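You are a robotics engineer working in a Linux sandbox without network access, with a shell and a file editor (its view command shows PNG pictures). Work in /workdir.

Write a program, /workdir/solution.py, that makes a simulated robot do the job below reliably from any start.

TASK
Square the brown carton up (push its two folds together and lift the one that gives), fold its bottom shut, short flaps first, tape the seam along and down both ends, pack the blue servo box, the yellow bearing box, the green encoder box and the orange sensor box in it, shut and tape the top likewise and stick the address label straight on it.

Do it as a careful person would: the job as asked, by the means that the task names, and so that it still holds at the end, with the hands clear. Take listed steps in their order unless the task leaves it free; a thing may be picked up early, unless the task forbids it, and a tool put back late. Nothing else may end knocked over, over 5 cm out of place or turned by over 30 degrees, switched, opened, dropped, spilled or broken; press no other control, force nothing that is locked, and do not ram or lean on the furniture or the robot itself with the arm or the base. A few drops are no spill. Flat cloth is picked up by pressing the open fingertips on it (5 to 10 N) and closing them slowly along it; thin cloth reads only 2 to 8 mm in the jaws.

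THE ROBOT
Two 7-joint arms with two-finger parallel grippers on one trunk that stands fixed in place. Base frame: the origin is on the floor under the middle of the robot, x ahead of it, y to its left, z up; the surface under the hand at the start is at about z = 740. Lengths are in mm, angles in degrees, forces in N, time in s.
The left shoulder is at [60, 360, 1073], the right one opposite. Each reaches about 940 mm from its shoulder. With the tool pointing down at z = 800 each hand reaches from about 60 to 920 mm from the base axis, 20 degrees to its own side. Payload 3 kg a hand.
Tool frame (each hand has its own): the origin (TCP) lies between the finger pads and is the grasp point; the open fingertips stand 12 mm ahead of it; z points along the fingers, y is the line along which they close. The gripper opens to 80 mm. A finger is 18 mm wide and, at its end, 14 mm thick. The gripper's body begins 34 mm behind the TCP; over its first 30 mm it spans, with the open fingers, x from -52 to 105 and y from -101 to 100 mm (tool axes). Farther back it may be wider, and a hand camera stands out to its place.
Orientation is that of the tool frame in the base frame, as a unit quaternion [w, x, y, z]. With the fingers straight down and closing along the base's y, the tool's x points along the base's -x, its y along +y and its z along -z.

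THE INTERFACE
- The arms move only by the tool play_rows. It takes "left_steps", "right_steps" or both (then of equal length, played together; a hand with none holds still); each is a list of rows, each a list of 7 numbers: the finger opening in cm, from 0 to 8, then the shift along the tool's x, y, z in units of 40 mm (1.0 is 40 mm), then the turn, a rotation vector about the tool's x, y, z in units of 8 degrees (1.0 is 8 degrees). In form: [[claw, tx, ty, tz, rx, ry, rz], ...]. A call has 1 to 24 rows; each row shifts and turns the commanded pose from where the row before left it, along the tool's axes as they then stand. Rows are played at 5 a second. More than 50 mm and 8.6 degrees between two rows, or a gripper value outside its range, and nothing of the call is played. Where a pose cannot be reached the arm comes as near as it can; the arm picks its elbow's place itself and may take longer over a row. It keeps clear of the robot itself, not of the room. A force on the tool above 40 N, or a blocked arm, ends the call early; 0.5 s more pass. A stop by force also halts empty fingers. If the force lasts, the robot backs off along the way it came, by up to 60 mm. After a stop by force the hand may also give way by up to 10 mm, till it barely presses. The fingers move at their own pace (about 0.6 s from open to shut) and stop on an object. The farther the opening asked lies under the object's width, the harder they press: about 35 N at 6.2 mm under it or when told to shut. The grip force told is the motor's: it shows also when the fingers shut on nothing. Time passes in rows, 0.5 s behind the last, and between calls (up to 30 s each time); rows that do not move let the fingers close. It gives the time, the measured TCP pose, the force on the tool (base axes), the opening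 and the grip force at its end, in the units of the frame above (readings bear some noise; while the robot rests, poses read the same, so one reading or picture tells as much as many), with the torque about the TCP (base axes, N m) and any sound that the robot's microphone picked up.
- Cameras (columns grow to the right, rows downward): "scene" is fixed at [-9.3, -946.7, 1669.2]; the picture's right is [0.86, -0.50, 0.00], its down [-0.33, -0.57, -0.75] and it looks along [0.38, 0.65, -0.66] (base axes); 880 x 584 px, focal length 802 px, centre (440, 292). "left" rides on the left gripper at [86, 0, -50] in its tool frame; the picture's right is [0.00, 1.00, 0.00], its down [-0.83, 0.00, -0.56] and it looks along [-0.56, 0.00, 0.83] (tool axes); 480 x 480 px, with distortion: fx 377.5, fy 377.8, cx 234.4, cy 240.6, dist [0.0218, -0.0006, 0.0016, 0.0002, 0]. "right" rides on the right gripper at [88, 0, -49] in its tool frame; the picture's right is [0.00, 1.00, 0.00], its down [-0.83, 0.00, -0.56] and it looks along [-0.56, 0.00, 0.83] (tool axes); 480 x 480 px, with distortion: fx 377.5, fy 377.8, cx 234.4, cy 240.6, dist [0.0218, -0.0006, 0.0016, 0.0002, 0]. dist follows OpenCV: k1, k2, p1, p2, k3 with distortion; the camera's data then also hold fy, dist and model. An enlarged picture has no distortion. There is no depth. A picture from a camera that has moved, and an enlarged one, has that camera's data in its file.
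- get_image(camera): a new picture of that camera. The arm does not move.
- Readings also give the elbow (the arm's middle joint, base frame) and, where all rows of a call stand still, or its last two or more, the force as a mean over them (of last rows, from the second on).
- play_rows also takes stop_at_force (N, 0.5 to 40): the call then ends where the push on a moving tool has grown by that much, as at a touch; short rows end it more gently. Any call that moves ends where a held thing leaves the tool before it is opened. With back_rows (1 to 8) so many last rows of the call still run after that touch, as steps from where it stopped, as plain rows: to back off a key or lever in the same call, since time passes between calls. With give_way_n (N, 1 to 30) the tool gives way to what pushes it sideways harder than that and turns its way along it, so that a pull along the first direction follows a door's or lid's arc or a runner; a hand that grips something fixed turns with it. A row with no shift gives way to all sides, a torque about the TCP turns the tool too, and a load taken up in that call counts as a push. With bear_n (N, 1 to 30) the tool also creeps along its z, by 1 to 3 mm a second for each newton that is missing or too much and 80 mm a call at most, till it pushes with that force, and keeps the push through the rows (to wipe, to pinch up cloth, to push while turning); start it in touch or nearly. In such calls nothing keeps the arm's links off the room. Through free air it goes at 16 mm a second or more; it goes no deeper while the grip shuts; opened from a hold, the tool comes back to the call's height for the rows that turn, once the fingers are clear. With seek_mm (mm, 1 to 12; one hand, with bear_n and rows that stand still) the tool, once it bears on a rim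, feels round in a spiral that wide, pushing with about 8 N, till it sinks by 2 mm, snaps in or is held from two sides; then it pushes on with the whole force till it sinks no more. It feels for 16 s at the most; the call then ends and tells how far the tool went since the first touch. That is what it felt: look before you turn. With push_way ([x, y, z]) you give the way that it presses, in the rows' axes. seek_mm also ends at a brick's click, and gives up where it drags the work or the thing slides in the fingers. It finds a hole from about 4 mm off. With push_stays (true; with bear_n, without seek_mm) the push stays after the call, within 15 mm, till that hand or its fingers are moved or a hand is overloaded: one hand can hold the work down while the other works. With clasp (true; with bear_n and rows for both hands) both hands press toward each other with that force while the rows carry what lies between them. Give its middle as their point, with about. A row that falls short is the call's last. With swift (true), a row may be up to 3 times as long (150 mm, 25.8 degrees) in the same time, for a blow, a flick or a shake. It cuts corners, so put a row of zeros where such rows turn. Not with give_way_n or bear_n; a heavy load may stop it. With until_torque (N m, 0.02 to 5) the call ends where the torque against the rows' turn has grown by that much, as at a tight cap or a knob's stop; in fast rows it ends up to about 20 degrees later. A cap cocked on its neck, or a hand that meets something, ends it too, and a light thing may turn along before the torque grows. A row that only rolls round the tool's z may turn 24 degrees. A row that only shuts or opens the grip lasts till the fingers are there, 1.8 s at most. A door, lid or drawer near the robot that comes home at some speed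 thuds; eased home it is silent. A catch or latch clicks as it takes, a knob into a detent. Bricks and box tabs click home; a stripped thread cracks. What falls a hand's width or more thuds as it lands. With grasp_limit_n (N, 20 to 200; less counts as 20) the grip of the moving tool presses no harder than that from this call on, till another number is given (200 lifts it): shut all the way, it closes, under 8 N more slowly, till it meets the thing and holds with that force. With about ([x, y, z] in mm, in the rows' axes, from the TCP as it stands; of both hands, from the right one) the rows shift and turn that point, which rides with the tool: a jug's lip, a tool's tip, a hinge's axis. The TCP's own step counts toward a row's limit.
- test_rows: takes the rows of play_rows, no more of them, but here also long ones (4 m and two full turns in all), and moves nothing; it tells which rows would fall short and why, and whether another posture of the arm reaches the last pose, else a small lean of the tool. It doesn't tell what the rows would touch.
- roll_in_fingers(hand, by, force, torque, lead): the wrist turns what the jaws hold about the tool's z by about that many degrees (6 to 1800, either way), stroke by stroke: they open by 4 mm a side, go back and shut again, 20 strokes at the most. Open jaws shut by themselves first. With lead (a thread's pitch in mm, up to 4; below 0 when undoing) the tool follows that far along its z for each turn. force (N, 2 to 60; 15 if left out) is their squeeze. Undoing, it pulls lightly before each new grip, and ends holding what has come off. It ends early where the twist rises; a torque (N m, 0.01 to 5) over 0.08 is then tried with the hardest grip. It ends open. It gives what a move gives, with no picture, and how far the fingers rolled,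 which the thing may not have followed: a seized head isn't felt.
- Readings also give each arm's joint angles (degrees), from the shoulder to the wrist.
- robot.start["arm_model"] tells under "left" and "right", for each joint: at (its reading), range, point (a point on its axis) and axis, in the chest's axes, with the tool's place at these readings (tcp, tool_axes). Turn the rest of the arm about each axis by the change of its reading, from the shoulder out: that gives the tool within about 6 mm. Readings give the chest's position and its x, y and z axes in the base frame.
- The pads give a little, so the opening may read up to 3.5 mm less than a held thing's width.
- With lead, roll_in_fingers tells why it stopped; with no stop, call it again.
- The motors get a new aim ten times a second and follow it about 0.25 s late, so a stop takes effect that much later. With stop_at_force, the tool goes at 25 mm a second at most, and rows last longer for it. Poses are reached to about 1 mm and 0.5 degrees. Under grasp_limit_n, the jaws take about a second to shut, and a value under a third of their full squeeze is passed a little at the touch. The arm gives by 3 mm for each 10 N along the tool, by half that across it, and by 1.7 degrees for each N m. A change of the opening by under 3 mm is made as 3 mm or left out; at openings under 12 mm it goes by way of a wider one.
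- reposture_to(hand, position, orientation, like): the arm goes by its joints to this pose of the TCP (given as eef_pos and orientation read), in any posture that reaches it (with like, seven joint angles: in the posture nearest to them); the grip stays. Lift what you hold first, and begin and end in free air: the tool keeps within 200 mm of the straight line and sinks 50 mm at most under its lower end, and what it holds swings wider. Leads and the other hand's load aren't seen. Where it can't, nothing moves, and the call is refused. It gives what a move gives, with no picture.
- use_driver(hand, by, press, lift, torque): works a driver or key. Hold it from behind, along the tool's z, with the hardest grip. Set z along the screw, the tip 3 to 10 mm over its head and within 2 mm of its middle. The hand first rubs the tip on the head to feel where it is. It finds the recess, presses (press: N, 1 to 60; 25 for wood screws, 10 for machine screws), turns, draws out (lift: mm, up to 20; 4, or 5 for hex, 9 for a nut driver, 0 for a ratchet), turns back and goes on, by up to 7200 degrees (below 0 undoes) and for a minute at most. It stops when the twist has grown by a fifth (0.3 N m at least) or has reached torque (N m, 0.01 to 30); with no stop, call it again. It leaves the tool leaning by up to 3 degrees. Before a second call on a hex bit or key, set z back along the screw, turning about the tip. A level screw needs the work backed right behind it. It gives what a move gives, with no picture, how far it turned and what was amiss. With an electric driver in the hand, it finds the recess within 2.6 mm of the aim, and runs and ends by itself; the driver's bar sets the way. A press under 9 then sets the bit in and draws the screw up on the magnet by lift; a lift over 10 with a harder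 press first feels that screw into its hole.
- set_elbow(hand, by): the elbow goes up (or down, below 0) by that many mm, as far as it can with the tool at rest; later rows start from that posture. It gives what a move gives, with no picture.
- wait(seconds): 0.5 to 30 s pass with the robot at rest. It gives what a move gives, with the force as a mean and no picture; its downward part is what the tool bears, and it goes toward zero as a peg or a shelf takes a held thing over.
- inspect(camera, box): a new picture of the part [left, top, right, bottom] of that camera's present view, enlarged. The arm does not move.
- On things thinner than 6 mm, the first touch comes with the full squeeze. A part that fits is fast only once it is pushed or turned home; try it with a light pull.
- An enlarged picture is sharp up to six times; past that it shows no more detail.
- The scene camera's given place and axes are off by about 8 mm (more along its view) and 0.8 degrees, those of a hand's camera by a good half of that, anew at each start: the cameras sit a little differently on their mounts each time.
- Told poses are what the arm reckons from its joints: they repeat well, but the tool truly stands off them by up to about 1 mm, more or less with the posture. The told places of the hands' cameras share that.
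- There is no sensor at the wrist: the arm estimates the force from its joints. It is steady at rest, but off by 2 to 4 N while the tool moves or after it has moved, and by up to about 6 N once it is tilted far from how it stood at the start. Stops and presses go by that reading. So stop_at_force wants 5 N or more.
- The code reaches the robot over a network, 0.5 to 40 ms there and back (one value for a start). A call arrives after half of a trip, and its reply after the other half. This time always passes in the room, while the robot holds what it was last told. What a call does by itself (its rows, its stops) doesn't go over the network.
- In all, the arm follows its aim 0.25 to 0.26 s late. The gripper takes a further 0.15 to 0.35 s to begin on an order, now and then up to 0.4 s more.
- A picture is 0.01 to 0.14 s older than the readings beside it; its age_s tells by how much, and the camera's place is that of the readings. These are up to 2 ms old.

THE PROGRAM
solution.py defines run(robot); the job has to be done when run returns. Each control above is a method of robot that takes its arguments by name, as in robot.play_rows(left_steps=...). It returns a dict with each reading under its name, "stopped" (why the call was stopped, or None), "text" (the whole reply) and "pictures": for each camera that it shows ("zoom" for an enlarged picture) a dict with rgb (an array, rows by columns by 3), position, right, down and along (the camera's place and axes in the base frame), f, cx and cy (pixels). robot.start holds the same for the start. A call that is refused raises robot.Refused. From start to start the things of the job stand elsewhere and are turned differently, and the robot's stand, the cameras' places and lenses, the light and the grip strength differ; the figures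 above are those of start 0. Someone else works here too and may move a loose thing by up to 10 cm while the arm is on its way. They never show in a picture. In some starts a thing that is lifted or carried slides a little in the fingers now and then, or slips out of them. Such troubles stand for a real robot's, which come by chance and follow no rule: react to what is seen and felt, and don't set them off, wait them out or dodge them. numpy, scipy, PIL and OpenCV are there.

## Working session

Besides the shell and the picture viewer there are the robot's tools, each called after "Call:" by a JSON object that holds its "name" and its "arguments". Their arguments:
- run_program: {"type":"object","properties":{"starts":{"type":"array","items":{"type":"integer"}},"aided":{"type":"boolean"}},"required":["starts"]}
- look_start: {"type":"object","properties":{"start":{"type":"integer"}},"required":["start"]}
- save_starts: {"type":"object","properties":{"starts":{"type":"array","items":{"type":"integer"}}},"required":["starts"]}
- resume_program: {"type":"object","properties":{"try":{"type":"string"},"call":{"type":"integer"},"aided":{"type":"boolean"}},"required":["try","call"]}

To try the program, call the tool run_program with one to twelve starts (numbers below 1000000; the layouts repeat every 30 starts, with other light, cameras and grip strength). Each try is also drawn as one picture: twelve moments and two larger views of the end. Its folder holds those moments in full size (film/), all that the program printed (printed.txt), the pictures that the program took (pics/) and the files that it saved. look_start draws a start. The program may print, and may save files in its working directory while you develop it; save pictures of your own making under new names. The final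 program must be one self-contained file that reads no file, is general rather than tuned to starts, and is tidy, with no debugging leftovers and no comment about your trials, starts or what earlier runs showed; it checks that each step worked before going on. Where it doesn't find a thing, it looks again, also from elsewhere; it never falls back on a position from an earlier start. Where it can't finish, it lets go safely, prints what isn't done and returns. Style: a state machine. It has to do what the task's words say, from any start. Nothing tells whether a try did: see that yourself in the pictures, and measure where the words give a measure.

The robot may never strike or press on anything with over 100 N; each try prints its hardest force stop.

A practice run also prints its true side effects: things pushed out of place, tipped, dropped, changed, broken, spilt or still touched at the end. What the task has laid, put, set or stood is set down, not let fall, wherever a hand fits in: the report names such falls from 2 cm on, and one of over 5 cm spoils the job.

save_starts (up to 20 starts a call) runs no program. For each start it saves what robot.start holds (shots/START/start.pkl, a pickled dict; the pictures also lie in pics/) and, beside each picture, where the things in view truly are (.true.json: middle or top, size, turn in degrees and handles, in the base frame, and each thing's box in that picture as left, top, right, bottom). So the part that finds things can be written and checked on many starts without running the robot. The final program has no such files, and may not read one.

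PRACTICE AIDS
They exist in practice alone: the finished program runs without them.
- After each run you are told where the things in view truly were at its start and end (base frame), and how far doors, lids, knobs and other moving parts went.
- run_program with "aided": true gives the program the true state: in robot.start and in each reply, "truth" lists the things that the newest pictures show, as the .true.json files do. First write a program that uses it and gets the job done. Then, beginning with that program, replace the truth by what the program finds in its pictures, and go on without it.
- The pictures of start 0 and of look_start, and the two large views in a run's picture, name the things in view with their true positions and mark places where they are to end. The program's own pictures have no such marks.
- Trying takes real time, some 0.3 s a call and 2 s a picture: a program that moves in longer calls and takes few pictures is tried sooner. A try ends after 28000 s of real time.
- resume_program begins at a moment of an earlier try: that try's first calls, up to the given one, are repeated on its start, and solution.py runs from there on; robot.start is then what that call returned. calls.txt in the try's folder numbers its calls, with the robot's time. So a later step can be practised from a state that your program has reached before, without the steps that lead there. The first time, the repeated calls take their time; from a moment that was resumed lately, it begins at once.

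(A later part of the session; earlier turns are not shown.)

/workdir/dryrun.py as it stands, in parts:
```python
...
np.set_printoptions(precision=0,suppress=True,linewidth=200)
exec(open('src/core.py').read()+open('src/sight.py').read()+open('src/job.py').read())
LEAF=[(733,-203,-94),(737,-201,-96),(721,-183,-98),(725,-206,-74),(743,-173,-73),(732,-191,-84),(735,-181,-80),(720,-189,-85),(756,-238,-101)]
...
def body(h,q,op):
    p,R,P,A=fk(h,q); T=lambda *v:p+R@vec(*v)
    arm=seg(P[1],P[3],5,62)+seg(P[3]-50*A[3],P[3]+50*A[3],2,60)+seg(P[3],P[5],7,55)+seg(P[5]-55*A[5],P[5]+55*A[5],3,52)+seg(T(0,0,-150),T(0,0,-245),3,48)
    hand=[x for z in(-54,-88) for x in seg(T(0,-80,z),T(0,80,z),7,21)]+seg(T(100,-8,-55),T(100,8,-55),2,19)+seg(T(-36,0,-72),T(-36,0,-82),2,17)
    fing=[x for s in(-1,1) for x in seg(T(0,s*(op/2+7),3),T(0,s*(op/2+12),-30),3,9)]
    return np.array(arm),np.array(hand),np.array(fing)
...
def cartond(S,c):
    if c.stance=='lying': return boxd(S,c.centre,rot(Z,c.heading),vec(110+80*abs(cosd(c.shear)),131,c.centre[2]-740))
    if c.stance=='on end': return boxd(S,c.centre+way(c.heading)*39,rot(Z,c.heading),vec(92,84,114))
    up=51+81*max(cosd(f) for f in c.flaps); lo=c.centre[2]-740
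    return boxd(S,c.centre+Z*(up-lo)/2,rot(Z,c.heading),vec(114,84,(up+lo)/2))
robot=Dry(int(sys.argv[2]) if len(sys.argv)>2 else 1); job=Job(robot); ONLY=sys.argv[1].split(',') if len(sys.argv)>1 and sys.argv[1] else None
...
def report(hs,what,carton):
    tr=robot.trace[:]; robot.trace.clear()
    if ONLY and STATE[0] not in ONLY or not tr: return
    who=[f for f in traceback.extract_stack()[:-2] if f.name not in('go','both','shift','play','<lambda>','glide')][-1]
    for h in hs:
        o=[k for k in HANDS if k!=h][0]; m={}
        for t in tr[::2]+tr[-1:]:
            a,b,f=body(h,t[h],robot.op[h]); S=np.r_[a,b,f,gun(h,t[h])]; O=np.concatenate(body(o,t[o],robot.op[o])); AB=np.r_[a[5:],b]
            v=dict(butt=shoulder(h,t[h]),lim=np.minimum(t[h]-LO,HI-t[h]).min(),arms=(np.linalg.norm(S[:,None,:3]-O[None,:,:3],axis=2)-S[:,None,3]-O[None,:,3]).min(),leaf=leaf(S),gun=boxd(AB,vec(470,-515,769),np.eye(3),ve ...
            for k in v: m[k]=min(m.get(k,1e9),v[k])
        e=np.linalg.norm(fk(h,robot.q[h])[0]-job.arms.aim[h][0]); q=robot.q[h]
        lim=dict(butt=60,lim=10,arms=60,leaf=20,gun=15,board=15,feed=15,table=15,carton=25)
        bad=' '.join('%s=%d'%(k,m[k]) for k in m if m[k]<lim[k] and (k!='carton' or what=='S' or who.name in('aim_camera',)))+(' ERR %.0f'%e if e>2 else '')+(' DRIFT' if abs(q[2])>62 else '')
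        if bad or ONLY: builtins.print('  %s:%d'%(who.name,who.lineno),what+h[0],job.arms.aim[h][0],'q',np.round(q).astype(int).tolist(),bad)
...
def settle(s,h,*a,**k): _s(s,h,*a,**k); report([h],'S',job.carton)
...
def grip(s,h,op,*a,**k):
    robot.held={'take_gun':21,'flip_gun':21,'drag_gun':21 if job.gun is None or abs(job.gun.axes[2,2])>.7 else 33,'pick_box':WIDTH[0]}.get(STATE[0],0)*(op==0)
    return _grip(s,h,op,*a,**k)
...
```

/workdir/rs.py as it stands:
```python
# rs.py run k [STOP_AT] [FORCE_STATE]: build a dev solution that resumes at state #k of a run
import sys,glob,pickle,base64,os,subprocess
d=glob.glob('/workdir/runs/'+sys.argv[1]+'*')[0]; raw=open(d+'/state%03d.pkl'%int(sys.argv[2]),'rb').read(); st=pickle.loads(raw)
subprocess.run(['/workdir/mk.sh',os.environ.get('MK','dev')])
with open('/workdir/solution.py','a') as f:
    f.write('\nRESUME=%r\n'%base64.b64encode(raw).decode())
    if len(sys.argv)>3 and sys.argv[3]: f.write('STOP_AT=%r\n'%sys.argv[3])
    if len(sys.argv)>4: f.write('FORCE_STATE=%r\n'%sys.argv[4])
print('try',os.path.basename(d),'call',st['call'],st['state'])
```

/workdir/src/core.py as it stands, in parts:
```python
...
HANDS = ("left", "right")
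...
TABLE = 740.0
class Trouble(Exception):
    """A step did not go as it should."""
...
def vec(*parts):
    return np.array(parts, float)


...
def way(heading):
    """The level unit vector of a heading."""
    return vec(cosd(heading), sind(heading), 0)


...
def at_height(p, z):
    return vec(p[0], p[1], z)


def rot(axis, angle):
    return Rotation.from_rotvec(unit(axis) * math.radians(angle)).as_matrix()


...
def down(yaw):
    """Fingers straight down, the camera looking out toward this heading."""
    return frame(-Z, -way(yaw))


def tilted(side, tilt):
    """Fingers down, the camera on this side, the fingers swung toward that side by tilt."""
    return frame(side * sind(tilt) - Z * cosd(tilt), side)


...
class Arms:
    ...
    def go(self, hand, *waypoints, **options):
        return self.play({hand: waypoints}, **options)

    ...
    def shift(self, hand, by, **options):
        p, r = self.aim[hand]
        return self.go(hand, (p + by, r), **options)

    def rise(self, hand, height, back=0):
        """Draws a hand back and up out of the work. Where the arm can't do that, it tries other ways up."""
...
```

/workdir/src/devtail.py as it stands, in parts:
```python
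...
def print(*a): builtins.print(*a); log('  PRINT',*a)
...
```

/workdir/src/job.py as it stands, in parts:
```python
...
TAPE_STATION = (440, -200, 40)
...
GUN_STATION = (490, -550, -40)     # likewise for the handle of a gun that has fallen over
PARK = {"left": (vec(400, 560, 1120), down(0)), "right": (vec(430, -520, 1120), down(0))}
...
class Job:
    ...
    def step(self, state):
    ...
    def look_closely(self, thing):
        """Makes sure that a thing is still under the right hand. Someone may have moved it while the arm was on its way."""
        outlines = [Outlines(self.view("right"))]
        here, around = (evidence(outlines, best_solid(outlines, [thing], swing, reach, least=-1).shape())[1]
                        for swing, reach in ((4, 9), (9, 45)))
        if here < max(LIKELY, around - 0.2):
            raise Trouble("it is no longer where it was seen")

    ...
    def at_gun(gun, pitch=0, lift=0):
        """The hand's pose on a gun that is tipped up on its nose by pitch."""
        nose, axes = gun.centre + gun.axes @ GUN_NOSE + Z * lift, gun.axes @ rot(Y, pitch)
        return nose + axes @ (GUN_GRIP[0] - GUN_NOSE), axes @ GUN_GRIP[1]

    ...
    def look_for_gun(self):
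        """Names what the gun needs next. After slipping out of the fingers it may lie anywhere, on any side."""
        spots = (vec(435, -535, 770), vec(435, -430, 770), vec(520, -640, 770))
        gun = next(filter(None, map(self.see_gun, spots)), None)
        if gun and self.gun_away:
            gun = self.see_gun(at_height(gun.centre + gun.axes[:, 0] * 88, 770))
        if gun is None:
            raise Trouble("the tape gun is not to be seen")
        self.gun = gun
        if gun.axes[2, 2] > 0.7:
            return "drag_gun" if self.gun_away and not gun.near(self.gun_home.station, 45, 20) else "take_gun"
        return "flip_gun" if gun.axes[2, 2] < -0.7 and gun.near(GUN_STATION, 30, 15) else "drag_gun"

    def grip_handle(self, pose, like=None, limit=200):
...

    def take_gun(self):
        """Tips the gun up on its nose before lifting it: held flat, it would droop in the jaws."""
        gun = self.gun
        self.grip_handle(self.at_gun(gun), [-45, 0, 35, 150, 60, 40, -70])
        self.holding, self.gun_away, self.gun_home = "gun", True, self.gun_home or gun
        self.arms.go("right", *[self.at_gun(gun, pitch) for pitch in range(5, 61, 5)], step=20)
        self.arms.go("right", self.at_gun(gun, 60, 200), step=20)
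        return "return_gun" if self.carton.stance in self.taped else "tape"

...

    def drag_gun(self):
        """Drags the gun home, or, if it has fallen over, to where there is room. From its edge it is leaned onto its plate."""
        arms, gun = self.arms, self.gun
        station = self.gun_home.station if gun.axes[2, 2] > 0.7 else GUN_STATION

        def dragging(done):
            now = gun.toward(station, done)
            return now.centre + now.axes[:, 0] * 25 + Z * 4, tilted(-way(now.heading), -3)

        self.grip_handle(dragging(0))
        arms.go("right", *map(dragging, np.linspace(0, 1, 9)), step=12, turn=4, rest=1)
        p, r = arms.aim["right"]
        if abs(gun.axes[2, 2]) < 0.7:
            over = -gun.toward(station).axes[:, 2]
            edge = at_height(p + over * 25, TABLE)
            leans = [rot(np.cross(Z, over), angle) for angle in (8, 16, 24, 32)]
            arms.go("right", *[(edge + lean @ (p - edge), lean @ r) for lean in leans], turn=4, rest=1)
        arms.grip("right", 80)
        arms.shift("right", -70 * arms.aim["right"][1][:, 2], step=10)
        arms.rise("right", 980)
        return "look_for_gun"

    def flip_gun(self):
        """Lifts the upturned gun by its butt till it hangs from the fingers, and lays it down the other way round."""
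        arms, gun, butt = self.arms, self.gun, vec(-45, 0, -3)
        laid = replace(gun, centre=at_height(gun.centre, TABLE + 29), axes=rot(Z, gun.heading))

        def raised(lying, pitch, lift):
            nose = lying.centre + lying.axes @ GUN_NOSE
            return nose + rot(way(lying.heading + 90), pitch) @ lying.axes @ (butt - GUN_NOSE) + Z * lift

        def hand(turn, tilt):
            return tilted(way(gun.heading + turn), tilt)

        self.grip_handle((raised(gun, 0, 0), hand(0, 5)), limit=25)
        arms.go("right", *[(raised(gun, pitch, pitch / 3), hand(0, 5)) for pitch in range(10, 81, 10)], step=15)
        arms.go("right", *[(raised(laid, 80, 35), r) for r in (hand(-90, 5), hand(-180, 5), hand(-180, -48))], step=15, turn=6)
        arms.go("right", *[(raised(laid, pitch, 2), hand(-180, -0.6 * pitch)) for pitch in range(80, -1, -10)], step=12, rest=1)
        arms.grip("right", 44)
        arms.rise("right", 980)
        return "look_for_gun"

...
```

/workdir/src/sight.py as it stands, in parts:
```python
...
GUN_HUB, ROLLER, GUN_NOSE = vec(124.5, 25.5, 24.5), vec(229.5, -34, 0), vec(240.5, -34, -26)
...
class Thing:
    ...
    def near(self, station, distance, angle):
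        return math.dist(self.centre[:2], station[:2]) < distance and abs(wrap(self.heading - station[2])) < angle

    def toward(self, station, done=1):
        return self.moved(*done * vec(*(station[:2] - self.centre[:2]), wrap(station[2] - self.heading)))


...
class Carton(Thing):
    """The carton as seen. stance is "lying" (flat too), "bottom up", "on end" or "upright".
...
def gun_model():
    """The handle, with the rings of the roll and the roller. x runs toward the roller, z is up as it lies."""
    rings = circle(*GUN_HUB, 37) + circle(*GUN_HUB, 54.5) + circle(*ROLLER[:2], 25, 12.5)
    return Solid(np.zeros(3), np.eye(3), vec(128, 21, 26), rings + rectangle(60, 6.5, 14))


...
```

Call:
{"name": "resume_program", "arguments": {"try": "074_start45", "call": 104, "aided": true}}

```text
start 45: the program ran to its end; ended at 444 s after 88 calls; force stops 0; side effects: none; picture: runs/077_start45/film.png
truly, at the start (base frame, mm): brown carton middle [430.0, -119.0, 742.0], turned -90.0 degrees; blue servo box middle [444.0, 180.0, 769.0], turned -89.0 degrees; brown carton inside top [385.0, -119.0, 823.0], turned -90.0 degrees; yellow bearing box middle [444.0, 85.0, 763.0], turned -89.0 degrees; green encoder box middle [358.0, 179.0, 766.0], turned -89.0 degrees; orange sensor box middle [358.0, 84.0, 767.0], turned -89.0 degrees; address label middle [539.0, 134.0, 815.0], turned -79.0 degrees; label feeder middle [584.0, 143.0, 777.0], turned -79.0 degrees; picking board middle [396.0, 135.0, 744.0], turned -89.0 degrees; carton leaflet middle [743.0, -173.0, 873.0], turned -73.0 degrees; brown carton back top flap middle [521.0, -279.0, 751.0], turned to 0.0 degrees (shut 90.0, open 0.0); brown carton back wall middle [429.0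, -279.0, 751.0], turned to 178.0 degrees (shut 90.0, open 0.0); brown carton left top flap middle [517.0, -89.0, 748.0], turned to 0.0 degrees (shut 90.0, open 0.0); brown carton front top flap middle [521.0, -119.0, 742.0], turned to 0.0 degrees (shut 90.0, open 0.0); brown carton left wall middle [430.0, -89.0, 748.0], turned to 2.0 degrees (shut 90.0, open 0.0); brown carton left bottom flap middle [342.0, -89.0, 748.0], turned to 0.0 degrees (shut 90.0, open 0.0)
truly, at the end (base frame, mm): brown carton middle [375.0, -109.0, 871.0], turned -141.0 degrees; blue servo box middle [444.0, 180.0, 769.0], turned -89.0 degrees; yellow bearing box middle [444.0, 85.0, 763.0], turned -89.0 degrees; green encoder box middle [358.0, 179.0, 766.0], turned -89.0 degrees; orange sensor box middle [358.0, 84.0, 767.0], turned -89.0 degrees; address label middle [539.0, 134.0, 815.0], turned -79.0 degrees; brown carton back bottom flap middle [454.0, -214.0, 947.0], turned to 53.2 degrees (shut 90.0, open 0.0); brown carton right bottom flap middle [370.0, -220.0, 917.0], turned to 91.0 degrees (shut 90.0, open 0.0); brown carton back wall middle [474.0, -240.0, 871.0], turned to 91.8 degrees (shut 90.0, open 0.0); red tape gun middle [543.0, -421.0, 767.0], turned -55.0 degrees; brown carton right wall middle [337.0, -245.0, 871.0], turned to 88.2 degrees (shut 90.0, open 0.0); brown carton front bottom flap middle [395.0, -134.0, 948.0], turned to 51.2 degrees (shut 90.0, open 0.0); brown carton back top flap middle [474.0, -239.0, 780.0], turned to 1.1 degrees (shut 90.0, open 0.0); brown carton right top flap middle [337.0, -244.0, 784.0], turned to 0.0 degrees (shut 90.0, open 0.0)
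truly, parts that move: brown carton back top flap turns from 90 (shut) to 0 (open) degrees: 0 at the start, -1.4 to 2.1 on the way, 1.1 at the end; brown carton back wall turns from 90 (shut) to 0 (open) degrees: 178 at the start, 45 to 178 on the way, 91.8 at the end; brown carton left top flap turns from 90 (shut) to 0 (open) degrees: 0 at the start, 0 to 0 on the way, -0 at the end; brown carton front top flap turns from 90 (shut) to 0 (open) degrees: 0 at the start, 0 to 0.9 on the way, 0.3 at the end; brown carton left wall turns from 90 (shut) to 0 (open) degrees: 2 at the start, 2 to 135 on the way, 88.2 at the end; brown carton left bottom flap turns from 90 (shut) to 0 (open) degrees: 0 at the start, 0 to 151.2 on the way, 90.4 at the end; brown carton back bottom flap turns from 90 (shut) to 0 (open) degrees: 0 at the start, 0 to 90.3 on the way, 53.2 at the end; brown carton right bottom flap turns from 90 (shut) to 0 (open) degrees: -0 at the start, -0 to 152.5 on the way, 91 at the end
take_gun: stopped in row 8 (right hand): the held thing left the tool; the commanded pose is now the measured one
drag_gun: stopped in row 8 (right hand): the arm was blocked (forearm on something outside); the commanded pose is now the measured one
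drag_gun: stopped in row 8 (right hand): the arm was blocked (forearm on something outside); the commanded pose is now the measured one
drag_gun: stopped in row 8 (right hand): the arm was blocked (forearm on something outside); the commanded pose is now the measured one
SEQ ['look_for_gun', 'take_gun', 'recover', 'look_for_gun', 'drag_gun', 'recover', 'look_for_gun', 'drag_gun', 'recover', 'look_for_gun', 'drag_gun', 'recover']
```

```bash
cd /workdir; grep -v "aim_camera\|calibrate\|recover:" runs/077_start45/log.txt | cut -c1-190 | sed -n '12,50p'
```

```text
  ?? stopped in row 8 (right hand) the held thing left the tool; the commanded pose is now the measured one
  stopped: stopped in row 8 (right hand): the held thing left the tool; the commanded pose is now the measured one
264.9 take_gun:1189 r [ 536 -559 1071] e [0. 0. 0.] F [-2.4 -0.5  4.4] op 0.0 q [-43, 32, 31, 78, -15, 124, 2]
  PRINT take_gun: stopped in row 8 (right hand): the held thing left the tool; the commanded pose is now the measured one
== #17 recover t=265 call 118 cpu 4
== #18 look_for_gun t=274 call 123 cpu 4
  GUN v27 None  | true (array([ 478.2, -359. ,  767. ]), -55.0, 176)
  FALLEN v27 [ 508.  -339.1  761.2] h-56.5 tilt 4 [ 0.1  0.  -1. ] 0.56 | true ([[504.0, -334.0, 761.0]], -55.0, 176)
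  GUN v29 None  | true (array([ 478.2, -359. ,  767. ]), -55.0, 176)
  FALLEN v29 [ 508.3 -339.   760.7] h-56.2 tilt 4 [ 0.1 -0.  -1. ] 0.61 | true ([[504.0, -334.0, 761.0]], -55.0, 176)
== #19 drag_gun t=305 call 134 cpu 24
315.4 grip_handle:1174 Sr [ 522 -360  986] e [-0.2  0.   0.5] F [0.3 3.2 1.9] op 80.0 q [-3, -9, 4, 143, -3, 44, 59]
317.0 grip_handle:1175 r [ 522 -360  816] e [-0.2 -0.4  0.2] F [-0.8  1.6  1.9] op 80.0 q [-2, 15, 2, 145, -9, 18, 64]
  CLOSE v30 [ 508.3 -339.   760.7] h-56.2 tilt 4 -> [ 510.5 -337.4  760.7] h-55.1 tilt 4
319.2 grip_handle:1177 r [ 522 -360  806] e [-0.5 -0.4  0.8] F [-1.   2.1  1.6] op 42.0 q [-2, 17, 1, 145, -9, 16, 64]
  ?? the right forearm leant on something, up to 42 N 
  ?? stopped in row 8 (right hand) the arm was blocked (forearm on something outside); the commanded pose is now the measured one
  stopped: stopped in row 8 (right hand): the arm was blocked (forearm on something outside); the commanded pose is now the measured one
322.2 grip_handle:1178 r [ 526 -359  788] e [0. 0. 0.] F [-1.4  1.6  2.1] op 42.0 q [-1, 21, 0, 144, -10, 13, 65]
  PRINT drag_gun: stopped in row 8 (right hand): the arm was blocked (forearm on something outside); the commanded pose is now the measured one
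== #20 recover t=322 call 140 cpu 25
330.9 rise:197 r [ 525 -359 1040] e [0.2 0.6 0.6] F [-0.6  0.6  2. ] op 54.0 q [-2, -13, 3, 139, -2, 52, 58]
== #21 look_for_gun t=334 call 146 cpu 25
  GUN v32 None  | true (array([ 478.2, -359. ,  767. ]), -55.0, 176)
  FALLEN v32 [ 507.7 -339.4  761.9] h-56.2 tilt 3 [ 0.1 -0.  -1. ] 0.55 | true ([[504.0, -335.0, 761.0]], -55.0, 176)
  GUN v34 None  | true (array([ 478.2, -359. ,  767. ]), -55.0, 176)
  FALLEN v34 [ 508.  -339.2  760.3] h-56.2 tilt 4 [ 0.1 -0.  -1. ] 0.60 | true ([[504.0, -335.0, 761.0]], -55.0, 176)
== #22 drag_gun t=362 call 157 cpu 44
373.8 grip_handle:1174 Sr [ 522 -360  986] e [-0.   0.5 -0.2] F [-1.8  1.5  4. ] op 80.0 q [0, -9, 1, 143, -4, 44, 60]
375.3 grip_handle:1175 r [ 522 -360  816] e [ 0.1 -0.   0.8] F [-2.   1.1  1.6] op 80.0 q [0, 15, 0, 145, -9, 18, 64]
  CLOSE v35 [ 508.  -339.2  760.3] h-56.2 tilt 4 -> [ 506.8 -332.4  760.3] h-55.8 tilt 4
377.3 grip_handle:1177 r [ 522 -360  806] e [ 0.1 -0.1  0. ] F [-2.4 -0.8  1.1] op 42.0 q [0, 17, -1, 145, -9, 16, 64]
  ?? the right forearm leant on something, up to 39 N 
  ?? stopped in row 8 (right hand) the arm was blocked (forearm on something outside); the commanded pose is now the measured one
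  stopped: stopped in row 8 (right hand): the arm was blocked (forearm on something outside); the commanded pose is now the measured one
379.4 grip_handle:1178 r [ 526 -359  777] e [0. 0. 0.] F [-1.9 -0.5  0.9] op 42.0 q [1, 23, -2, 143, -10, 12, 66]
  PRINT drag_gun: stopped in row 8 (right hand): the arm was blocked (forearm on something outside); the commanded pose is now the measured one
== #23 recover t=379 call 163 cpu 44
  ?? the right forearm leant on something, up to 11 N 
```

View /workdir/runs/077_start45/film.png

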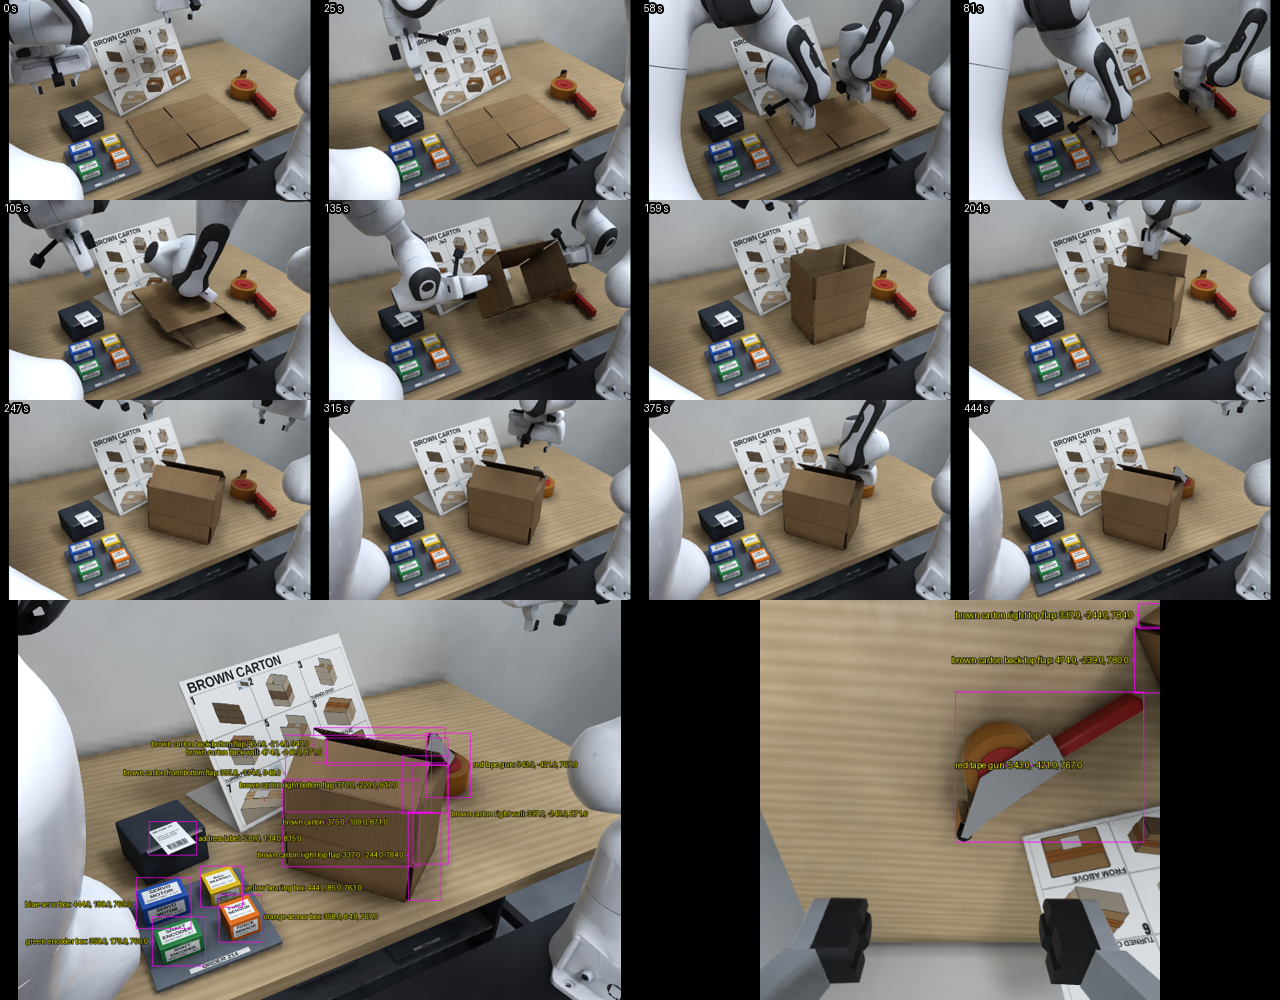

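```bash
cd /workdir; cat > fr2.py <<'E'
job.carton=Carton('bottom up',*TAPE_STATION,flaps=(88,88,88,88)); job.gun_away=True; job.gun_home=replace(gun_model(),centre=vec(340,-520,769),axes=rot(Z,3))
for h in HANDS: job.arms.settle(h,PARK[h])
def G(x,y,h,roll,pitch,z): return replace(gun_model(),centre=vec(x,y,740+z),axes=rot(Z,h)@rot(Y,pitch)@rot(X,roll))
ONLY=['x']
for g in (G(508,-339,-56,180,-4,21),G(510,-378,-61,180,-4,21),G(573,-400,-71,180,-4,21),G(420,-400,-47,-90,-21,32),G(480,-350,-40,-90,-21,32),G(335,-385,-76,0,0,29),G(400,-420,-20,180,-4,21)):
    builtins.print(g.centre,round(g.heading))
    for lean in (-3,8):
      for like in (None,[-45,0,35,150,60,40,0],[-80,20,60,140,40,40,0],[-90,50,80,140,40,40,0]):
        job.arms.settle('right',PARK['right'])
        p,r=g.centre+g.axes[:,0]*25+Z*6,tilted(-way(g.heading),lean)
        try:
            job.arms.settle('right',(p+Z*220,r),like); job.arms.go('right',(p+Z*50,r)); job.arms.go('right',(p,r),step=5)
        except Trouble as e: builtins.print(e)
        q=robot.q['right']; a,b,f=body('right',q,42)
        builtins.print('   ',lean,like,'arm %.0f hand %.0f'%(cartond(a,job.carton),cartond(b,job.carton)),'err %.0f'%np.linalg.norm(fk('right',q)[0]-p),np.round(q).astype(int).tolist())
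E
FROM="$(cat fr2.py)" python3 dryrun.py x 2>&1 | tail -64
```

```text
[ 508. -339.  761.] -56
    -3 None arm -6 hand -31 err 0 [2, 24, -2, 143, -8, 11, 63]
    -3 [-45, 0, 35, 150, 60, 40, 0] arm -9 hand -31 err 0 [-134, -32, 144, 140, 51, 20, 21]
    -3 [-80, 20, 60, 140, 40, 40, 0] arm -9 hand -31 err 0 [-130, -34, 140, 139, 55, 22, 18]
    -3 [-90, 50, 80, 140, 40, 40, 0] arm -9 hand -31 err 0 [-135, -32, 144, 140, 50, 20, 21]
    8 None arm 13 hand -20 err 0 [-2, 24, 2, 139, 16, 22, 41]
    8 [-45, 0, 35, 150, 60, 40, 0] arm 15 hand -20 err 0 [-35, 29, 29, 139, -20, 22, 67]
    8 [-80, 20, 60, 140, 40, 40, 0] arm 19 hand -20 err 0 [-46, 32, 38, 138, -33, 25, 76]
    8 [-90, 50, 80, 140, 40, 40, 0] arm 14 hand -20 err 0 [-130, -36, 135, 135, 59, 38, 12]
[ 510. -378.  761.] -61
    -3 None arm -4 hand 0 err 0 [-3, 24, -2, 143, -7, 11, 63]
    -3 [-45, 0, 35, 150, 60, 40, 0] arm 26 hand 0 err 0 [-46, 30, 33, 139, -56, 22, 98]
    -3 [-80, 20, 60, 140, 40, 40, 0] arm -4 hand 0 err 0 [-136, -33, 141, 139, 54, 22, 19]
    -3 [-90, 50, 80, 140, 40, 40, 0] arm -4 hand 0 err 0 [-139, -32, 144, 139, 51, 20, 21]
    8 None arm 27 hand 12 err 0 [-7, 24, 2, 139, 16, 22, 41]
    8 [-45, 0, 35, 150, 60, 40, 0] arm 30 hand 12 err 0 [-38, 28, 27, 139, -18, 22, 65]
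    8 [-80, 20, 60, 140, 40, 40, 0] arm 36 hand 12 err 0 [-51, 32, 38, 138, -33, 25, 76]
    8 [-90, 50, 80, 140, 40, 40, 0] arm 33 hand 12 err 0 [-135, -36, 135, 134, 59, 38, 12]
[ 573. -400.  761.] -71
    -3 None arm 31 hand 60 err 0 [-4, 29, -2, 131, -5, 18, 69]
    -3 [-45, 0, 35, 150, 60, 40, 0] arm 44 hand 60 err 0 [-27, 31, 17, 130, -32, 22, 89]
    -3 [-80, 20, 60, 140, 40, 40, 0] arm 55 hand 60 err 0 [-42, 35, 31, 128, -48, 27, 99]
    -3 [-90, 50, 80, 140, 40, 40, 0] arm 58 hand 60 err 0 [-46, 37, 34, 127, -51, 29, 101]
    8 None arm 68 hand 71 err 0 [-9, 30, 2, 128, 14, 27, 50]
    8 [-45, 0, 35, 150, 60, 40, 0] arm 69 hand 71 err 0 [-30, 32, 20, 128, -8, 26, 66]
    8 [-80, 20, 60, 140, 40, 40, 0] arm 74 hand 71 err 0 [-44, 36, 32, 127, -25, 29, 78]
    8 [-90, 50, 80, 140, 40, 40, 0] arm 76 hand 71 err 0 [-48, 38, 36, 126, -30, 30, 81]
[ 420. -400.  772.] -47
    -3 None arm 30 hand 7 err 0 [-7, 14, -3, 159, -12, 5, 49]
    -3 [-45, 0, 35, 150, 60, 40, 0] arm 30 hand 7 err 0 [-55, 19, 35, 154, -58, 14, 83]
    -3 [-80, 20, 60, 140, 40, 40, 0] arm 12 hand 7 err 0 [-142, -19, 146, 156, 50, 11, 3]
    -3 [-90, 50, 80, 140, 40, 40, 0] arm 12 hand 7 err 0 [-145, -18, 148, 156, 47, 10, 5]
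    8 None arm 32 hand 6 err 0 [-9, 14, 0, 154, 15, 19, 24]
    8 [-45, 0, 35, 150, 60, 40, 0] arm 50 hand 6 err 0 [-50, 17, 35, 154, -18, 20, 48]
    8 [-80, 20, 60, 140, 40, 40, 0] arm 57 hand 6 err 0 [-61, 21, 43, 153, -29, 21, 56]
    8 [-90, 50, 80, 140, 40, 40, 0] arm 57 hand 6 err 0 [-61, 20, 43, 153, -28, 21, 56]
[ 480. -350.  772.] -40
    -3 None arm 12 hand -42 err 0 [1, 18, -2, 149, -7, 10, 46]
    -3 [-45, 0, 35, 150, 60, 40, 0] arm 24 hand -42 err 0 [-46, 25, 37, 145, -54, 20, 80]
    -3 [-80, 20, 60, 140, 40, 40, 0] arm 9 hand -42 err 0 [-132, -26, 141, 145, 50, 18, 4]
    -3 [-90, 50, 80, 140, 40, 40, 0] arm 9 hand -42 err 0 [-133, -26, 142, 145, 49, 18, 5]
    8 None arm 30 hand -31 err 0 [-2, 19, 1, 144, 12, 24, 28]
    8 [-45, 0, 35, 150, 60, 40, 0] arm 31 hand -31 err 0 [-41, 24, 34, 143, -22, 25, 52]
    8 [-80, 20, 60, 140, 40, 40, 0] arm 32 hand -31 err 0 [-51, 28, 43, 142, -32, 28, 59]
    8 [-90, 50, 80, 140, 40, 40, 0] arm 27 hand -31 err 0 [-127, -31, 132, 140, 53, 37, 0]
[ 335. -385.  769.] -76
    -3 None arm 45 hand 25 err 0 [10, 11, -24, 173, -21, -5, 84]
    -3 [-45, 0, 35, 150, 60, 40, 0] arm 25 hand -7 err 30 [-164, -11, 160, 174, -12, -5, 77]
    -3 [-80, 20, 60, 140, 40, 40, 0] arm 3 hand 25 err 0 [-153, -14, 163, 166, 74, 1, 13]
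    -3 [-90, 50, 80, 140, 40, 40, 0] arm 26 hand -4 err 28 [-164, -11, 157, 173, -18, -5, 82]
    8 None arm 30 hand 30 err 0 [0, 10, -1, 167, 56, 10, 19]
    8 [-45, 0, 35, 150, 60, 40, 0] arm 62 hand 30 err 0 [-48, 11, 35, 171, 12, 3, 51]
    8 [-80, 20, 60, 140, 40, 40, 0] arm 62 hand 30 err 0 [-52, 12, 36, 171, 2, 3, 58]
    8 [-90, 50, 80, 140, 40, 40, 0] arm 62 hand 30 err 0 [-56, 12, 36, 171, -10, 3, 66]
[ 400. -420.  761.] -20
    -3 None arm 31 hand 15 err 0 [-10, 17, -2, 160, -4, 0, 13]
    -3 [-45, 0, 35, 150, 60, 40, 0] arm 41 hand 15 err 0 [-41, 20, 18, 155, -61, 7, 56]
    -3 [-80, 20, 60, 140, 40, 40, 0] arm 41 hand 15 err 0 [-49, 21, 25, 154, -66, 9, 60]
    -3 [-90, 50, 80, 140, 40, 40, 0] arm 41 hand 15 err 0 [-49, 21, 24, 154, -66, 9, 59]
    8 None arm 20 hand 26 err 0 [-10, 17, 0, 154, 4, 17, 5]
    8 [-45, 0, 35, 150, 60, 40, 0] arm 50 hand 26 err 0 [-47, 20, 29, 153, -29, 20, 29]
    8 [-80, 20, 60, 140, 40, 40, 0] arm 57 hand 26 err 0 [-58, 23, 38, 152, -40, 23, 37]
    8 [-90, 50, 80, 140, 40, 40, 0] arm 57 hand 26 err 0 [-61, 24, 40, 152, -42, 23, 39]
t=522
```

```bash
cd /workdir; python3 - <<'E'
s=open('src/job.py').read()
a=s.index("        self.gun = gun\n"); b=s.index("    def take_gun(self):")
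s=s[:a]+'''        self.gun, up = gun, round(gun.axes[2, 2])
        if up > 0:
            return "drag_gun" if self.gun_away and not gun.near(self.gun_home.station, 45, 20) else "take_gun"
        return "flip_gun" if up < 0 and gun.near(GUN_STATION, 30, 15) else "drag_gun"

    def grip_gun(self, pose, width, like=None, limit=200):
        arms, (p, r) = self.arms, pose
        arms.settle("right", (p + Z * 220, r), like)
        arms.go("right", (p + Z * 50, r), rest=1)
        self.look_closely(self.gun)
        arms.go("right", (p + Z * 40, r, width + 21))
        if arms.go("right", pose, step=5, stop_at_force=10):
            raise Trouble("something is in the way of the fingers")
        if abs(arms.grip("right", 0, limit) - width) > 3 + width / 20:
            raise Trouble("the fingers missed the gun")

'''+s[b:]
s=s.replace("self.grip_handle(self.at_gun(gun), [-45","self.grip_gun(self.at_gun(gun), 21, [-45")
s=s.replace("self.grip_handle((raised(gun, 0, 0), hand(0, 5)), limit=25)","self.grip_gun((raised(gun, 0, 0), hand(0, 5)), 21, limit=25)")
a=s.index("    def drag_gun(self):"); b=s.index("    def flip_gun(self):")
s=s[:a]+'''    def drag_gun(self):
        """Drags the gun home, or, if it has fallen over, to where there is room. From its edge it is leaned onto its plate."""
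        arms, gun, up = self.arms, self.gun, round(self.gun.axes[2, 2])
        station = self.gun_home.station if up > 0 else GUN_STATION
        handle, plate, roll = (vec(52, 0, 0), 6, 21), (vec(60, 12, -27), 0, 55), (GUN_HUB * (1, 1, 0) - Z * 2, 44, 54)
        point, above, width = {1: handle, -1: plate, 0: roll}[up]

        def dragging(done):
            now = gun.toward(station, done)
            return now.centre + now.axes @ point + Z * above, down(now.heading)

        self.grip_gun(dragging(0), width)
        arms.go("right", *map(dragging, np.linspace(0, 1, 9)), step=12, turn=4, rest=1)
        if up == 0:
            (p, r), over = dragging(1), -gun.toward(station).axes[:, 2]
            edge = at_height(p + over * 25, TABLE + 1)
            leans = [rot(np.cross(Z, over), angle) for angle in range(9, 46, 9)]
            arms.go("right", *[(edge + lean @ (p - edge), lean @ r) for lean in leans], turn=4.5, rest=1)
        arms.grip("right", 80)
        arms.shift("right", -70 * arms.aim["right"][1][:, 2], step=10)
        arms.rise("right", 980)
        return "look_for_gun"

'''+s[b:]
open('src/job.py','w').write(s)
E
sed -i "s/'drag_gun':21 if job.gun is None or abs(job.gun.axes\[2,2\])>.7 else 33,/'drag_gun':21 if job.gun is None or job.gun.axes[2,2]>.7 else 54,/" dryrun.py
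cat > fr1.py <<'E'
job.carton=Carton('bottom up',*TAPE_STATION,flaps=(88,88,88,88)); job.gun_away=True; job.gun_home=replace(gun_model(),centre=vec(340,-520,769),axes=rot(Z,3))
for h in HANDS: job.arms.settle(h,PARK[h])
def G(x,y,h,roll,pitch,z): return replace(gun_model(),centre=vec(x,y,740+z),axes=rot(Z,h)@rot(Y,pitch)@rot(X,roll))
for g in (G(508,-339,-56,180,-4,21),G(420,-400,-47,-90,-21,32),G(420,-400,-47,90,7,18),G(335,-385,-76,0,0,29),G(272,-482,-11,-90,-21,32)):
    job.gun=g; job.step('drag_gun'); job.arms.settle('right',PARK['right'])
E
sed -i "s/(k!='carton' or what=='S' or who.name in('aim_camera',))/(k!='carton' or what=='S' or who.name in('aim_camera','grip_gun'))/" dryrun.py
FROM="$(cat fr1.py)" python3 dryrun.py drag_gun 2>&1 | grep -v "<module>"; MK=exp python3 rs.py 074_start45 15
```

```text
== drag_gun t=3
  grip_gun:1173 Sr [ 530. -394. 1012.] q [-4, -9, 0, 138, 0, 51, 52] 
  grip_gun:1174 r [ 530. -394.  842.] q [-4, 12, 0, 143, 0, 25, 52] carton=3
  grip_gun:1176 r [ 530. -394.  832.] q [-4, 14, 0, 143, 0, 23, 52] carton=3
  grip_gun:1177 r [ 530. -394.  792.] q [-3, 21, -1, 142, 1, 18, 51] carton=3
  drag_gun:1213 r [ 527. -596.  792.] q [-26, 26, -1, 132, 1, 23, 12] 
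  drag_gun:1220 r [ 527. -596.  862.] q [-25, 16, -2, 133, 1, 31, 12] 
  rise:197 r [ 527. -596.  980.] q [-24, 2, -3, 130, 0, 48, 13] 
== drag_gun t=23
  grip_gun:1173 Sr [ 504. -493. 1057.] q [-17, -13, 0, 136, 0, 58, 30] 
  grip_gun:1174 r [ 504. -493.  887.] q [-17, 5, 0, 145, 0, 31, 30] 
  grip_gun:1176 r [ 504. -493.  877.] q [-17, 6, 0, 145, 0, 29, 30] 
  grip_gun:1177 r [ 504. -493.  837.] q [-16, 12, -1, 144, 0, 23, 30] 
  drag_gun:1213 r [ 585. -632.  837.] q [-25, 28, -3, 118, 2, 34, 11] 
  drag_gun:1218 r [ 536. -690.  826.] q [-64, 34, 20, 115, 47, 49, -43] 
  drag_gun:1220 r [ 505. -728.  876.] q [-66, 29, 17, 114, 44, 57, -42] 
  rise:197 r [ 505. -728.  980.] q [-67, 18, 16, 114, 43, 67, -35] 
== drag_gun t=44
  grip_gun:1173 Sr [ 508. -491. 1032.] q [-16, -11, 0, 137, 0, 54, 31] 
  grip_gun:1174 r [ 508. -491.  862.] q [-16, 9, 0, 144, 0, 27, 31] 
  grip_gun:1176 r [ 508. -491.  852.] q [-16, 10, 0, 144, 0, 26, 31] 
  grip_gun:1177 r [ 508. -491.  812.] q [-16, 17, -1, 143, 1, 20, 30] 
  drag_gun:1213 r [ 588. -630.  812.] q [-25, 31, -2, 117, 2, 32, 12] 
  drag_gun:1218 r [ 625. -586.  809.] q [6, 47, -20, 95, -26, 66, 45] leaf=-34
  drag_gun:1220 r [ 657. -548.  858.] q [8, 46, -19, 88, -24, 75, 43] leaf=-34
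  rise:197 r [ 657. -548.  980.] q [10, 35, -21, 87, -26, 85, 38] leaf=-34
== drag_gun t=65
  grip_gun:1173 Sr [ 348. -435.  995.] q [-15, -42, 0, 168, 0, 54, 61] lim=5
  grip_gun:1174 r [ 348. -435.  825.] q [-15, -4, 0, 174, 0, 11, 61] lim=0
  grip_gun:1176 r [ 348. -435.  815.] q [-15, -1, 0, 174, 0, 8, 61] lim=0
  grip_gun:1177 r [ 348. -435.  775.] q [-15, 11, 0, 171, 0, -2, 61] lim=0 gun=9
  drag_gun:1213 r [ 392. -517.  775.] q [-42, 16, 11, 159, -26, 7, -9] lim=2 gun=9
  drag_gun:1220 r [ 392. -517.  845.] q [-52, -1, 27, 162, 1, 19, -29] gun=10
  rise:197 r [ 392. -517.  980.] q [-46, -26, 22, 158, 13, 47, -38] 
== drag_gun t=85
  grip_gun:1173 Sr [ 395. -508. 1057.] q [-24, -32, 0, 152, 0, 60, -13] 
  grip_gun:1174 r [ 395. -508.  887.] q [-24, -9, 0, 162, 0, 27, -13] 
  grip_gun:1176 r [ 395. -508.  877.] q [-24, -7, 0, 162, 0, 25, -13] 
  grip_gun:1177 r [ 395. -508.  837.] q [-23, 1, 0, 162, 0, 17, -13] 
  drag_gun:1213 r [ 585. -632.  837.] q [-21, 28, -6, 118, 5, 34, 9] 
  drag_gun:1218 r [ 536. -690.  826.] q [-59, 34, 15, 115, 50, 51, -45] 
  drag_gun:1220 r [ 505. -728.  876.] q [-62, 28, 12, 114, 47, 59, -43] 
  rise:197 r [ 505. -728.  980.] q [-62, 17, 11, 114, 45, 68, -36] 
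t=107
try 074_start45 call 104 take_gun
```

Call:
{"name": "resume_program", "arguments": {"try": "074_start45", "call": 104, "aided": true}}

```text
start 45: the program ran to its end; ended at 1411 s after 507 calls; force stops 1, the hardest at 46 N; side effects: sp gun was dropped, not set down; picture: runs/078_start45/film.png
truly, at the start (base frame, mm): brown carton middle [430.0, -119.0, 742.0], turned -90.0 degrees; blue servo box middle [444.0, 180.0, 769.0], turned -89.0 degrees; brown carton inside top [385.0, -119.0, 823.0], turned -90.0 degrees; yellow bearing box middle [444.0, 85.0, 763.0], turned -89.0 degrees; green encoder box middle [358.0, 179.0, 766.0], turned -89.0 degrees; orange sensor box middle [358.0, 84.0, 767.0], turned -89.0 degrees; address label middle [539.0, 134.0, 815.0], turned -79.0 degrees; label feeder middle [584.0, 143.0, 777.0], turned -79.0 degrees; picking board middle [396.0, 135.0, 744.0], turned -89.0 degrees; carton leaflet middle [743.0, -173.0, 873.0], turned -73.0 degrees; brown carton back top flap middle [521.0, -279.0, 751.0], turned to 0.0 degrees (shut 90.0, open 0.0); brown carton back wall middle [429.0, -279.0, 751.0], turned to 178.0 degrees (shut 90.0, open 0.0); brown carton left top flap middle [517.0, -89.0, 748.0], turned to 0.0 degrees (shut 90.0, open 0.0); brown carton front top flap middle [521.0, -119.0, 742.0], turned to 0.0 degrees (shut 90.0, open 0.0); brown carton left wall middle [430.0, -89.0, 748.0], turned to 2.0 degrees (shut 90.0, open 0.0); brown carton left bottom flap middle [342.0, -89.0, 748.0], turned to 0.0 degrees (shut 90.0, open 0.0)
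truly, at the end (base frame, mm): brown carton middle [422.0, -53.0, 871.0], turned 168.0 degrees; blue servo box middle [444.0, 180.0, 769.0], turned -89.0 degrees; yellow bearing box middle [444.0, 85.0, 763.0], turned -89.0 degrees; green encoder box middle [358.0, 179.0, 766.0], turned -89.0 degrees; orange sensor box middle [358.0, 84.0, 767.0], turned -89.0 degrees; address label middle [539.0, 134.0, 815.0], turned -79.0 degrees; brown carton right bottom flap middle [335.0, -118.0, 918.0], turned to 90.7 degrees (shut 90.0, open 0.0); brown carton back bottom flap middle [394.0, -181.0, 946.0], turned to 53.3 degrees (shut 90.0, open 0.0); brown carton left bottom flap middle [474.0, -148.0, 918.0], turned to 89.8 degrees (shut 90.0, open 0.0); brown carton front bottom flap middle [416.0, -83.0, 949.0], turned to 47.9 degrees (shut 90.0, open 0.0); brown carton right wall middle [295.0, -110.0, 871.0], turned to 89.9 degrees (shut 90.0, open 0.0); brown carton left wall middle [514.0, -157.0, 871.0], turned to 89.9 degrees (shut 90.0, open 0.0); brown carton back wall middle [387.0, -213.0, 871.0], turned to 90.1 degrees (shut 90.0, open 0.0); brown carton right top flap middle [295.0, -110.0, 784.0], turned to 0.0 degrees (shut 90.0, open 0.0); brown carton left top flap middle [514.0, -157.0, 784.0], turned to -0.0 degrees (shut 90.0, open 0.0); carton leaflet middle [744.0, -172.0, 873.0], turned -72.0 degrees
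truly, parts that move: brown carton back top flap turns from 90 (shut) to 0 (open) degrees: 0 at the start, 0 to 0.7 on the way, 0.7 at the end; brown carton back wall turns from 90 (shut) to 0 (open) degrees: 178 at the start, 87.7 to 178 on the way, 90.1 at the end; brown carton left top flap turns from 90 (shut) to 0 (open) degrees: 0 at the start, 0 to 0 on the way, -0 at the end; brown carton front top flap turns from 90 (shut) to 0 (open) degrees: 0 at the start, -0.6 to 0.7 on the way, 0.7 at the end; brown carton left wall turns from 90 (shut) to 0 (open) degrees: 2 at the start, 2 to 92.3 on the way, 89.9 at the end; brown carton left bottom flap turns from 90 (shut) to 0 (open) degrees: 0 at the start, 0 to 90.4 on the way, 89.8 at the end; brown carton back bottom flap turns from 90 (shut) to 0 (open) degrees: 51.7 at the start, 51.4 to 90.3 on the way, 53.3 at the end; brown carton front bottom flap turns from 90 (shut) to 0 (open) degrees: 51.4 at the start, 47.9 to 58.5 on the way, 47.9 at the end
SEQ ['look_for_gun', 'take_gun']
DROP 200 ([543.0, -351.0, 768.0], -19.0, 177)
SEQ ['look_for_gun', 'drag_gun', 'look_for_gun', 'flip_gun', 'look_for_gun', 'drag_gun', 'look_for_gun', 'take_gun']
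DROP 120 ([534.0, -439.0, 767.0], -55.0, 176)
SEQ ['look_for_gun', 'drag_gun', 'look_for_gun', 'flip_gun', 'look_for_gun', 'drag_gun', 'look_for_gun', 'take_gun']
DROP 60 ([538.0, -423.0, 767.0], -60.0, 176)
SEQ ['look_for_gun', 'drag_gun', 'look_for_gun', 'flip_gun', 'look_for_gun', 'drag_gun', 'look_for_gun', 'take_gun']
DROP 160 ([509.0, -426.0, 767.0], -46.0, 176)
SEQ ['look_for_gun', 'drag_gun', 'look_for_gun', 'flip_gun', 'look_for_gun', 'drag_gun', 'look_for_gun', 'take_gun']
DROP 200 ([447.0, -443.0, 769.0], -88.0, 0)
SEQ ['look_for_gun', 'drag_gun', 'look_for_gun', 'take_gun']
tape: stopped in row 3 (left hand): the force on the tool passed its limit at 46 N (the readings are from after the stop); the commanded pose is now the measured one
check_tape: the tape falls short
```

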